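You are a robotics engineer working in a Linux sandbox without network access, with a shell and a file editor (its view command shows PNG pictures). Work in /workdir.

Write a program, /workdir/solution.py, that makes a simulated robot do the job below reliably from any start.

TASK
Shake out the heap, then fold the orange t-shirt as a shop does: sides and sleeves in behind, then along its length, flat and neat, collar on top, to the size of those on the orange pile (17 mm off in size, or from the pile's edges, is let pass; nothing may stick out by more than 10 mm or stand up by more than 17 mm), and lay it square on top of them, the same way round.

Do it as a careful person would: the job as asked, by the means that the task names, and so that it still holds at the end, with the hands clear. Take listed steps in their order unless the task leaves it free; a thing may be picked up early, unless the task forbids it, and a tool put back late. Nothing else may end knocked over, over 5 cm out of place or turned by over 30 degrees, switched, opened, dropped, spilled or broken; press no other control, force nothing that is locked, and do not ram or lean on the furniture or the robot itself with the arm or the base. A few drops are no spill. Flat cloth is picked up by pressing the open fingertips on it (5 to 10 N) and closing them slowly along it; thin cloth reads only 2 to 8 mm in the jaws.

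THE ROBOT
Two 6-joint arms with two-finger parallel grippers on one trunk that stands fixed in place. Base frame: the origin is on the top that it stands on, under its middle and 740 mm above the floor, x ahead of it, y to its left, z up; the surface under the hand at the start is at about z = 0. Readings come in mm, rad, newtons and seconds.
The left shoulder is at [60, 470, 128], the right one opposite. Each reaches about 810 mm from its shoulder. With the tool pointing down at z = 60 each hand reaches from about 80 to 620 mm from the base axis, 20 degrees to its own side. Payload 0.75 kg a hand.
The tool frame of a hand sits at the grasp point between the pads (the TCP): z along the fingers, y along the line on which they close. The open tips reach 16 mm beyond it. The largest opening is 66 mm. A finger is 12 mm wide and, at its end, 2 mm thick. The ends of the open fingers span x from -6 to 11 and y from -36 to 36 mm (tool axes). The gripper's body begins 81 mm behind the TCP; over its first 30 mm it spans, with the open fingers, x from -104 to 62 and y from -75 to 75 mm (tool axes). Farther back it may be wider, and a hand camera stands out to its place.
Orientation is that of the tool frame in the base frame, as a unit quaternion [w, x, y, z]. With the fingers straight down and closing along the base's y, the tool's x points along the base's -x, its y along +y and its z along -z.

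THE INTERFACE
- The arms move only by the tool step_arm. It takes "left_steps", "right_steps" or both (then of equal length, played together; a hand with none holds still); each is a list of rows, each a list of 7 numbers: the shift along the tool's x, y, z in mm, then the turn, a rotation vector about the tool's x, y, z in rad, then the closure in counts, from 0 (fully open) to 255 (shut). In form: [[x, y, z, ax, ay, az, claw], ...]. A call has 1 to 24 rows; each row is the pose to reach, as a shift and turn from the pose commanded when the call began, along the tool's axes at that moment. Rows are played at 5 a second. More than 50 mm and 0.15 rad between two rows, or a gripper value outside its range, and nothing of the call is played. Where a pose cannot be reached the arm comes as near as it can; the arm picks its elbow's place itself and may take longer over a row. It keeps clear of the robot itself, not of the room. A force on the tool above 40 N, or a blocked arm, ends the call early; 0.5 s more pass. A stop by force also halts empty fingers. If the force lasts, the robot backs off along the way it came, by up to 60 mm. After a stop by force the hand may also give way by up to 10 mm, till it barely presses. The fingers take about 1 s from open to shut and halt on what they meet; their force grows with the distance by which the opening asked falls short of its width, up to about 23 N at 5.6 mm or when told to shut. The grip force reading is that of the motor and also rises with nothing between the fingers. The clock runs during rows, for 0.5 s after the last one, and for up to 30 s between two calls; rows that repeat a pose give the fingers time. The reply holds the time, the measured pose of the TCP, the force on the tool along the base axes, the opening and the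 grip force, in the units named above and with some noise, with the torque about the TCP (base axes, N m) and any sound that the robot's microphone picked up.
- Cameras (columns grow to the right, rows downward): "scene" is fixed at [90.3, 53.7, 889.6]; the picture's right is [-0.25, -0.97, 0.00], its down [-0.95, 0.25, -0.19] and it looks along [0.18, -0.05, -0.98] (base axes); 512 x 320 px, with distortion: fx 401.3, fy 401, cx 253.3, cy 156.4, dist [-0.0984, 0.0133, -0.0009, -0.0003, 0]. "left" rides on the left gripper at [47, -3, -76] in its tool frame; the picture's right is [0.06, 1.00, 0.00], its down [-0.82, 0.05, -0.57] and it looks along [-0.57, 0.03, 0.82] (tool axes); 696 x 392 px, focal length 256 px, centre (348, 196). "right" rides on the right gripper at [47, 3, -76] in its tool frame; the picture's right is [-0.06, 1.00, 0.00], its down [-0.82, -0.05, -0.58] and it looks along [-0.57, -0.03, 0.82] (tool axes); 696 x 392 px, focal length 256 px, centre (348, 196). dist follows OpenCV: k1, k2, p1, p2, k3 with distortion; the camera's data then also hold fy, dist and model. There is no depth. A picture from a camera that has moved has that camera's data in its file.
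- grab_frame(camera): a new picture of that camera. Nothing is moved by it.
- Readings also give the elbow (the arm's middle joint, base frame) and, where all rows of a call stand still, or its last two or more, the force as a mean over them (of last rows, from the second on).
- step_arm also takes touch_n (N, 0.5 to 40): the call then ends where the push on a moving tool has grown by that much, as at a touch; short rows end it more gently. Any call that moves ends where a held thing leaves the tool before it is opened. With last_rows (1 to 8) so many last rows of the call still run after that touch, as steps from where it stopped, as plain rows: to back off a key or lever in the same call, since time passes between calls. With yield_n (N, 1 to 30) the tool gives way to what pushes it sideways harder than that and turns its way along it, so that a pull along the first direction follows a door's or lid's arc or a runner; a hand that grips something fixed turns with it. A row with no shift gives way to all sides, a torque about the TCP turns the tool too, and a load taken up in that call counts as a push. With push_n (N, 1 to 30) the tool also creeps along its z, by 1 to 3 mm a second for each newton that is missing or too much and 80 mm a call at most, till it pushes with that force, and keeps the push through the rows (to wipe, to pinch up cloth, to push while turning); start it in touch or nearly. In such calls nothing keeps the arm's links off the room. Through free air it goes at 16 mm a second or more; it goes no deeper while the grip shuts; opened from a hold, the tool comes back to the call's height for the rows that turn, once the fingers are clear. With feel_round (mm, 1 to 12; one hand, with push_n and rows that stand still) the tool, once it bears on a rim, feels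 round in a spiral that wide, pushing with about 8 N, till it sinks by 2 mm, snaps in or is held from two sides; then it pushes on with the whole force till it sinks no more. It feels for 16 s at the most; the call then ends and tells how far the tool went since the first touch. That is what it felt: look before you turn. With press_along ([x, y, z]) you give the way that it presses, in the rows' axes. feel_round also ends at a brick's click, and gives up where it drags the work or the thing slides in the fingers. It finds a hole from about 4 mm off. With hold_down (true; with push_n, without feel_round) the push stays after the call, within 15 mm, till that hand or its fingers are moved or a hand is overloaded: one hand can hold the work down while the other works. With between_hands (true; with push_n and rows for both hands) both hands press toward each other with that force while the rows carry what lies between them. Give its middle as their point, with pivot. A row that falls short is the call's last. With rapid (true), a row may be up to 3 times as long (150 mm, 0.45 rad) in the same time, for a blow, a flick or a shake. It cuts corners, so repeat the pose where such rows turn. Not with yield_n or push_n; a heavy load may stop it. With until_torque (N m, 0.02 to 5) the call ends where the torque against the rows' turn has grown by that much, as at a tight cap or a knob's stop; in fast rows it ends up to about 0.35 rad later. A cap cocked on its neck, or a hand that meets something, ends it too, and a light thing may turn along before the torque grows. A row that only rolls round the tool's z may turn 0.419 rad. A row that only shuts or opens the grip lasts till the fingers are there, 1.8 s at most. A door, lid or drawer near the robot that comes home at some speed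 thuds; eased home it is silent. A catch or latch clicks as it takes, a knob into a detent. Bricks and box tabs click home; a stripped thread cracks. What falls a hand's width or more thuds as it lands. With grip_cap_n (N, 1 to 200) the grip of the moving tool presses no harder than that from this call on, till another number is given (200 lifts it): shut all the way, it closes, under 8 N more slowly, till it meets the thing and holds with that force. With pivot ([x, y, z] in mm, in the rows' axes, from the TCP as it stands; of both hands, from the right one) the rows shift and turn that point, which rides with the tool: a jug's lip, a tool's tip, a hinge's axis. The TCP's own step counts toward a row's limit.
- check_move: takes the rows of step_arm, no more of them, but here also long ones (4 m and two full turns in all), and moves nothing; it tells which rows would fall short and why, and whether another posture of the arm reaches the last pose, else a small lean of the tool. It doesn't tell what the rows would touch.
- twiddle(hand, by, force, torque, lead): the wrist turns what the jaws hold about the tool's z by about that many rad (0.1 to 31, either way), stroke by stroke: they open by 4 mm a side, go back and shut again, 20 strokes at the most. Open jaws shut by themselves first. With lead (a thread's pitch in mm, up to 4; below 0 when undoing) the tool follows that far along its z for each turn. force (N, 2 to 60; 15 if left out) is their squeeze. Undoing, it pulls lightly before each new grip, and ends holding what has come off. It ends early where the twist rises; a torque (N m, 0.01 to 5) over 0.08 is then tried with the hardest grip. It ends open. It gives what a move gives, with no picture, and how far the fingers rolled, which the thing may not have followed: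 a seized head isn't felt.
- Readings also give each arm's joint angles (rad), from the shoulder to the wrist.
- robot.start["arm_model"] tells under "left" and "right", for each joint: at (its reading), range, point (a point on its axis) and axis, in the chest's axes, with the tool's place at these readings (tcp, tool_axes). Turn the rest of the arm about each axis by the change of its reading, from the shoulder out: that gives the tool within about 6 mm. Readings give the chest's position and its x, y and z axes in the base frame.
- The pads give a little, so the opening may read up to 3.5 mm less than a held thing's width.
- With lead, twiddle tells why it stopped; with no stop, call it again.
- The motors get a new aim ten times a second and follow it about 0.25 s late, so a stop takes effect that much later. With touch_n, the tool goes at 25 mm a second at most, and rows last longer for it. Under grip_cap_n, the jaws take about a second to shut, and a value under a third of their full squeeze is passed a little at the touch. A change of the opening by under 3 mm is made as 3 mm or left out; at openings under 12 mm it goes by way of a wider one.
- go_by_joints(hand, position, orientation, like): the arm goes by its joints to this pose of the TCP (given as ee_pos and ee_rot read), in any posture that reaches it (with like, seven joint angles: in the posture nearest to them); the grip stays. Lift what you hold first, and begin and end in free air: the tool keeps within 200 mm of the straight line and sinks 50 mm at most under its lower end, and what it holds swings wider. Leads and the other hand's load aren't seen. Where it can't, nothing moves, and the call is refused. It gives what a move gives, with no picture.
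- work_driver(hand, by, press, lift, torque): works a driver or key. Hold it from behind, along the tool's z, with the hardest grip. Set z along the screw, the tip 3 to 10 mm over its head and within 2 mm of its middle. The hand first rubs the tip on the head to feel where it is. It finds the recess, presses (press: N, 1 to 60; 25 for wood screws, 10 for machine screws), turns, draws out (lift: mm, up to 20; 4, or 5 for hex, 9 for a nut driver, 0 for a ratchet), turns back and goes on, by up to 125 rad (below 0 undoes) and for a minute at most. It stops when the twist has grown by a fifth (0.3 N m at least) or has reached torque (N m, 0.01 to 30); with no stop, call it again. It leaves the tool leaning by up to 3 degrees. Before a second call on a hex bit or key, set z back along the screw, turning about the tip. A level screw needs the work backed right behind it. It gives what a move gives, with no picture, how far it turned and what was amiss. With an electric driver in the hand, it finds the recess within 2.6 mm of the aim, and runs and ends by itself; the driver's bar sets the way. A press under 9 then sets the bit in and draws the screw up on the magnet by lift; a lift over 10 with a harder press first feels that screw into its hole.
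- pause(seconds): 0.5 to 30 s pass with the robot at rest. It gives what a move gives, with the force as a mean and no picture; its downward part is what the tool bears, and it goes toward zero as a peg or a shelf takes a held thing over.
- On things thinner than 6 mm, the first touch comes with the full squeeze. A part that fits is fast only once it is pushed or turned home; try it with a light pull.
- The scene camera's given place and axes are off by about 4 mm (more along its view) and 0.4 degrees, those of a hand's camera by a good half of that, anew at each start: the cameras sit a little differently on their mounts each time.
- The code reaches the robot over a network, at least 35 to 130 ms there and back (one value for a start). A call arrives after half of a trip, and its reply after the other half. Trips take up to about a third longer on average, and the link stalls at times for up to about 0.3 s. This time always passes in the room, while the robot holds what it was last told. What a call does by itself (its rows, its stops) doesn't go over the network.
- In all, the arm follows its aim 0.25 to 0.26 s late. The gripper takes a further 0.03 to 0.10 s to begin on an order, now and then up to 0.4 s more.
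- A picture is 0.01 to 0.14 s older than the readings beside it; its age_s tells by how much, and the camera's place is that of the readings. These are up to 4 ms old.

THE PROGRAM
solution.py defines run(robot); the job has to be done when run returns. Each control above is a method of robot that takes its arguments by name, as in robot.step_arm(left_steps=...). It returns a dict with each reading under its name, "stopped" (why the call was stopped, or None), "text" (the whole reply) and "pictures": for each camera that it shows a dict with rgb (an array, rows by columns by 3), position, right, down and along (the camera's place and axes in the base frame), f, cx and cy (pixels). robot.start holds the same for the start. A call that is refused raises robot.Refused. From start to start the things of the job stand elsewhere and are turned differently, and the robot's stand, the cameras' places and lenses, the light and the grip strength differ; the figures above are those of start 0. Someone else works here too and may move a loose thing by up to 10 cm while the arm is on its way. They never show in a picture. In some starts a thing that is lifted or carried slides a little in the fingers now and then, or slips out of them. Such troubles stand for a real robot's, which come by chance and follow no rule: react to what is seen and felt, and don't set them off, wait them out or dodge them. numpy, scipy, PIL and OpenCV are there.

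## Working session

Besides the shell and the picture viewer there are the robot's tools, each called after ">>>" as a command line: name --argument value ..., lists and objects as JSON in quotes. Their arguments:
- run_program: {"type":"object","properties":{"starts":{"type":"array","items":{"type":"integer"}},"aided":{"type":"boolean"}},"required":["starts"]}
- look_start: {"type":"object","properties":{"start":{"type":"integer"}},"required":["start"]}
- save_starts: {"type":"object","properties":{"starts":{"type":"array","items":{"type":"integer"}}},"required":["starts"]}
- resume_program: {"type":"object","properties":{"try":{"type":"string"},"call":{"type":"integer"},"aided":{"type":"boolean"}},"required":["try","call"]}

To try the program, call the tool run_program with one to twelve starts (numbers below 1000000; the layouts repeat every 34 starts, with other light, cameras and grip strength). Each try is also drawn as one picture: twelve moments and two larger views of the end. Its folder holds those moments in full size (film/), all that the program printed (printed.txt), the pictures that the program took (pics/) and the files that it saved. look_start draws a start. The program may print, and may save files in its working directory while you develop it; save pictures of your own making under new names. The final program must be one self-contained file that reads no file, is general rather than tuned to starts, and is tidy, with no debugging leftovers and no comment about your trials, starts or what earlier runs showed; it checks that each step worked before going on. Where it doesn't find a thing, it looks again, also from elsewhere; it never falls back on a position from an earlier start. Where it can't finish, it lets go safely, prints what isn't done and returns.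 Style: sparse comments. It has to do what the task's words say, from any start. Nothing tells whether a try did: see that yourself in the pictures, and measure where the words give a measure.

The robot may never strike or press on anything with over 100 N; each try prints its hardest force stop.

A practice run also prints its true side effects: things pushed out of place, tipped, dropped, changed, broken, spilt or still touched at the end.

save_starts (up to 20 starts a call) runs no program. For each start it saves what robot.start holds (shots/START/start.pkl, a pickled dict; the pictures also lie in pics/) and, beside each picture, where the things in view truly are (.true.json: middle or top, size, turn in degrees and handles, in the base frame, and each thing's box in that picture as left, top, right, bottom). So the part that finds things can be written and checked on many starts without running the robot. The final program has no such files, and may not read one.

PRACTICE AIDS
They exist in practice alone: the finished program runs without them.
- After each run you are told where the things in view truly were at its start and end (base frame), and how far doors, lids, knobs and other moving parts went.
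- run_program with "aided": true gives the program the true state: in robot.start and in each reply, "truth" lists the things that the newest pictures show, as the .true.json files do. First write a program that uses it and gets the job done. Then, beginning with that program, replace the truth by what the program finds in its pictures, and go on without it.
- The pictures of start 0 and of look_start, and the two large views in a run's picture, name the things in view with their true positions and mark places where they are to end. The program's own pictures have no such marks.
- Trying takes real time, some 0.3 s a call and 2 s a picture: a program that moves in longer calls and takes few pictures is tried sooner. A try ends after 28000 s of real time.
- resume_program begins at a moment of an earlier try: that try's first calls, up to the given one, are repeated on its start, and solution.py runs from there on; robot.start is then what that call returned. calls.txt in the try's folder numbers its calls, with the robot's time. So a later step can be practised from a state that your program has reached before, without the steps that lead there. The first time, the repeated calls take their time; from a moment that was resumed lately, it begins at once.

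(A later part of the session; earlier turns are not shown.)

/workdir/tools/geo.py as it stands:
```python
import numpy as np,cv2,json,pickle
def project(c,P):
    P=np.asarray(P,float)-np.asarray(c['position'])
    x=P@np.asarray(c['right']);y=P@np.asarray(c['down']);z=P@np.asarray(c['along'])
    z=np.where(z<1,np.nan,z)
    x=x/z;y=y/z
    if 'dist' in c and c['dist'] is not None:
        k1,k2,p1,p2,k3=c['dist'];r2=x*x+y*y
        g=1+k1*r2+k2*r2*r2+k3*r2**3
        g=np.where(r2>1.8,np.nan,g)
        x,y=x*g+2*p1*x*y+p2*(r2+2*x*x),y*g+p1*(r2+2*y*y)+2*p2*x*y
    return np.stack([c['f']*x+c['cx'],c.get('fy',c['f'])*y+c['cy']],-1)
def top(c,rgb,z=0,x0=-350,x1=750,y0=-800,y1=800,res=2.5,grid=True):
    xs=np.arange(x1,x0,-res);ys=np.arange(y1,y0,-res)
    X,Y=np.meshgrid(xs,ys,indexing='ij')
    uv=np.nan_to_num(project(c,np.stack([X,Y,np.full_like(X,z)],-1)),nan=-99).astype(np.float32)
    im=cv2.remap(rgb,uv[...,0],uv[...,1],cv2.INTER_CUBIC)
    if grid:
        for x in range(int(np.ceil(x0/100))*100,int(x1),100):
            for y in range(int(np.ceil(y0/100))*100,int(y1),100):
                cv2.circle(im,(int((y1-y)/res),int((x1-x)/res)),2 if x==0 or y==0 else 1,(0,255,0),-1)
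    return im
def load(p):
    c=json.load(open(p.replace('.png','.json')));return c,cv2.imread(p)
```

```bash
cd /workdir; grep -v truth runs/011_start332/log.txt | cut -c1-230 | head -90
```

```text
332 (110, 'strw', (310, 85), 'xz', 1, 'str', 'L1', 'roll')
[t=4.2 r=10] 18r  | l [251,279,24] e[1,0,5] op 45.0 F[1,0,4] | r [309,63,18] e[3,-2,1] op 45.0 F[1,1,3]
[t=8.4 r=104] 11r {'push_n': 6,'press_along': [0.29552020666133944,-9.926815623979025e-18,0.9553364891256062]} | l [251,279,24] e[2,-2,-5] op 2.6 F[0,-2,10] | r [309,63,18] e[1,-1,-8] op 5.0 F[-2,-6,10]
[t=9.4 r=131] 2r  | l [251,279,79] e[-4,4,-5] op 2.5 F[-1,-1,-6] | r [309,63,70] e[-2,-4,-13] op 5.0 F[0,1,-4]
[t=12.3 r=223] 12r  | l [217,244,423] e[-3,3,4] op 2.5 F[-1,2,-8] | r [380,-206,422] e[5,8,13] op 5.0 F[-1,2,-3]
[t=14.6 r=282] 5r {'rapid': True} | l [217,244,423] e[-6,3,1] op 2.5 F[-2,2,-8] | r [380,-206,422] e[-2,3,26] op 5.0 F[-5,-1,-6]
== hung by cuffs
[t=18.0 r=370] 14r  | l [380,271,123] e[-8,0,4] op 2.5 F[-5,1,-1] | r [543,-178,123] e[-1,0,25] op 5.0 F[-12,-4,-3]
== hem down
[t=21.3 r=433] 9r  | r [380,-250,256] e[4,0,12] op 65.8 F[1,0,-3]
== S1 dropped
[t=23.4 r=472] 7r  | r [230,0,216] e[3,-4,22] op 62.8 F[-4,-11,-5]
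[t=25.2 r=500] 6r  | r [212,73,19] e[3,-2,24] op 62.8 F[1,3,3]
[t=29.8 r=586] 11r {'push_n': 6,'press_along': [-1.1368655751435866e-16,4.4264659696544784e-18,1.0]} | r [212,73,19] e[3,0,-4] op 1.6 F[1,3,9]
[t=30.9 r=612] 2r  | r [212,73,55] e[0,-6,-12] op 1.6 F[-1,0,-4]
[t=34.6 r=697] 13r  | l [392,275,535] e[5,1,-8] op 2.3 F[0,-1,-5] | r [394,-57,449] e[-3,1,23] op 1.6 F[0,1,2]
[t=36.2 r=722] 14r {'rapid': True} | l [392,275,535] e[45,-2,-5] op 2.3 F[-8,1,-13] | r [394,-57,449] e[41,3,4] op 1.6 F[-2,-2,-1]
    ! right hand out of reach, approached as far as the arm can: row 2 (row 2: the arm is stretched; short by 7.0 mm and 0.0 rad)
== hung by side
[t=41.9 r=810] 24r  | l [135,253,102] e[-1,2,8] op 2.3 F[-1,-1,3] | r [224,-46,90] e[5,3,10] op 1.6 F[1,0,4]
[t=43.2 r=826] 3r  | l [67,250,28] e[1,1,7] op 2.3 F[1,0,3] | r [169,-45,28] e[7,6,9] op 1.6 F[0,1,3]
== laid by side
[t=49.5 r=889] 4r  | l [22,250,128] e[2,2,-4] op 34.3 F[0,-1,-5] | r [124,-45,128] e[4,0,-12] op 33.7 F[1,1,-5]
[t=52.4 r=895] 11r  | l [300,600,260] e[-4,-3,1] op 66.0 F[-4,-3,-5] | r [300,-480,260] e[-2,3,0] op 63.5 F[-5,0,-4]
== flat
[t=55.0 r=901] 10r  | l [232,204,395] e[-3,4,5] op 66.0 F[-4,5,-9]
hem width 300.1283058959951 axis [-0.08662962  0.99624059]
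[t=58.5 r=915] 14r  | l [91,245,25] e[0,-1,8] op 48.3 F[1,-1,3] | r [157,-41,22] e[7,4,8] op 49.5 F[0,1,3]
[t=66.9 r=1083] 11r {'push_n': 6,'press_along': [-1.1102230246251563e-16,1.128737200135456e-33,1.0]} | l [91,245,25] e[2,-3,-3] op 6.0 F[2,-1,11] | r [157,-41,22] e[8,6,-9] op 3.2 F[0,-2,9]
== pinched side
[t=67.8 r=1105] 1r  | l [91,245,37] e[0,7,-3] op 5.9 F[1,1,-7] | r [157,-41,28] e[6,-3,-7] op 3.1 F[-1,1,-4]
[t=70.0 r=1145] 8r  | l [280,261,26] e[-6,1,7] op 5.1 F[-5,4,2] | r [260,-32,26] e[4,1,13] op 3.0 F[-6,-9,0]
== flap over
[t=72.0 r=1174] 4r  | l [324,265,126] e[-6,-1,-9] op 34.1 F[-2,-1,-4] | r [304,-30,126] e[3,-1,-9] op 34.0 F[0,0,-4]
[t=73.9 r=1182] 6r  | l [450,450,216] e[-4,-2,-7] op 65.7 F[-1,-1,-3] | r [450,-200,216] e[5,1,-3] op 65.5 F[5,4,1]
== flap done
[t=76.2 r=1189] 8r  | l [502,285,21] e[0,-1,9] op 47.7 F[2,0,3] | r [439,-19,18] e[8,3,20] op 47.6 F[2,1,2]
[t=85.6 r=1332] 11r {'push_n': 6,'press_along': [0.09983341664682802,-5.149889357863014e-18,0.9950041652780257]} | l [502,285,21] e[1,-1,-3] op 2.6 F[3,-2,9] | r [439,-19,18] e[8,9,-4] op 1.8 F[-2,-2,8]
== pinched side
[t=86.6 r=1351] 1r  | l [502,285,33] e[-6,2,-8] op 2.5 F[-1,0,-4] | r [439,-19,29] e[4,3,-5] op 1.8 F[-2,-2,-2]
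[t=89.8 r=1385] 13r  | l [219,260,26] e[1,-1,21] op 2.5 F[0,-1,3] | r [337,-25,26] e[7,3,-3] op 1.8 F[3,8,-2]
== flap over
[t=91.8 r=1409] 4r  | l [174,256,126] e[-2,3,8] op 33.5 F[0,0,-5] | r [292,-28,126] e[7,0,-7] op 33.8 F[0,0,-4]
[t=94.6 r=1413] 11r  | l [300,600,260] e[-4,-2,11] op 65.9 F[-4,-3,-5] | r [300,-480,260] e[-2,2,2] op 65.7 F[-4,0,-4]
== flap done
[t=97.2 r=1418] 10r  | l [232,204,395] e[-2,4,11] op 65.9 F[-4,5,-9]
[t=100.3 r=1426] 12r  | l [299,-33,19] e[-1,0,17] op 50.5 F[2,-2,2]
[t=108.8 r=1588] 11r {'push_n': 6,'press_along': [-1.107885279452501e-16,2.4218257828755855e-18,1.0]} | l [299,-33,19] e[0,0,3] op 3.6 F[2,-3,9]
[t=109.7 r=1621] 1r  | l [299,-33,38] e[-4,5,-2] op 3.2 F[-1,4,-3]
[t=114.3 r=1774] 20r  | l [263,379,36] e[0,0,23] op 3.2 F[0,0,5]
== hem over
[t=116.1 r=1840] 4r  | l [259,424,136] e[-4,-1,11] op 40.1 F[1,0,-4]
[t=118.1 r=1852] 7r  | l [300,600,260] e[-5,-3,13] op 66.0 F[-4,-4,-4] | r [300,-480,260] e[-1,0,4] op 65.7 F[-2,1,0]
== folded
[t=120.7 r=1859] 10r  | l [233,202,355] e[-5,1,17] op 66.0 F[-5,6,-7]
[t=123.4 r=1866] 10r  | l [300,600,260] e[-6,-4,18] op 66.0 F[-3,-2,-3]
stack 216.18290708833877 171.09875208704972
[t=127.7 r=1881] 18r  | r [291,179,32] e[9,4,17] op 62.7 F[2,2,3]
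[t=130.8 r=1971] 12r {'push_n': 6,'press_along': [7.738304728044159e-17,-0.6816387600233341,0.731688868873821]} | r [290,191,12] e[11,7,-4] op 6.0 F[-5,-12,8]
[t=132.3 r=2029] 2r  | r [290,191,48] e[7,0,-16] op 4.8 F[2,4,-4]
pile [  36. -200.] [ 0.99756405 -0.06975647]
[t=134.3 r=2090] 7r  | r [285,181,307] e[3,7,-7] op 4.8 F[1,0,-4]
== stack hung
[t=137.8 r=2212] 14r  | r [176,-210,301] e[4,4,17] op 4.6 F[4,6,4]
== over pile
[t=140.3 r=2276] 9r  | r [-66,-193,77] e[11,4,17] op 4.6 F[4,-5,0]
== on pile
[t=142.1 r=2310] 4r  | r [-111,-190,177] e[5,4,2] op 40.6 F[-1,0,-4]
[t=145.3 r=2316] 13r  | r [-18,-196,315] e[2,4,12] op 66.0 F[0,7,4]
[t=148.0 r=2322] 10r  | l [300,600,260] e[-4,-1,17] op 66.0 F[-2,-1,-1] | r [300,-480,260] e[-1,2,17] op 66.0 F[-6,0,-4]
== end
```

```bash
cd /workdir; cat tools/seq.py; python tools/seq.py runs/011_start332; ls -la view | head -30
```

```text
import sys,glob; sys.path.insert(0,'/workdir/tools')
from geo import *; from mont import mont
# seq.py run [x0 x1 y0 y1 res cols]: all scene pictures of a run, rectified
d=sys.argv[1]; a=[float(v) for v in sys.argv[2:]] or [-150,700,-400,520,2.2,4]
tags=['start']+[l[3:].strip() for l in open(d+'/log.txt') if l.startswith('==')]
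ims=[];lab=[]
for k,f in enumerate(sorted(glob.glob(d+'/pics/*_scene.png'))):
    c,im=load(f); ims.append(top(c,im,0,*a[:5])); lab.append(f.split('/')[-1][:3]+' '+(tags[k] if k<len(tags) else ''))
mont(ims[1:],int(a[5]),'/workdir/view/a.png',lab[1:])
total 5528
drwxr-xr-x 2 agent agent    4096 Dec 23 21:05 .
drwxr-xr-x 9 agent agent    4096 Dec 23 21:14 ..
-rw-r--r-- 1 agent agent 3452266 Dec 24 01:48 a.png
-rw-r--r-- 1 agent agent 2197967 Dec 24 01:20 b.png
```

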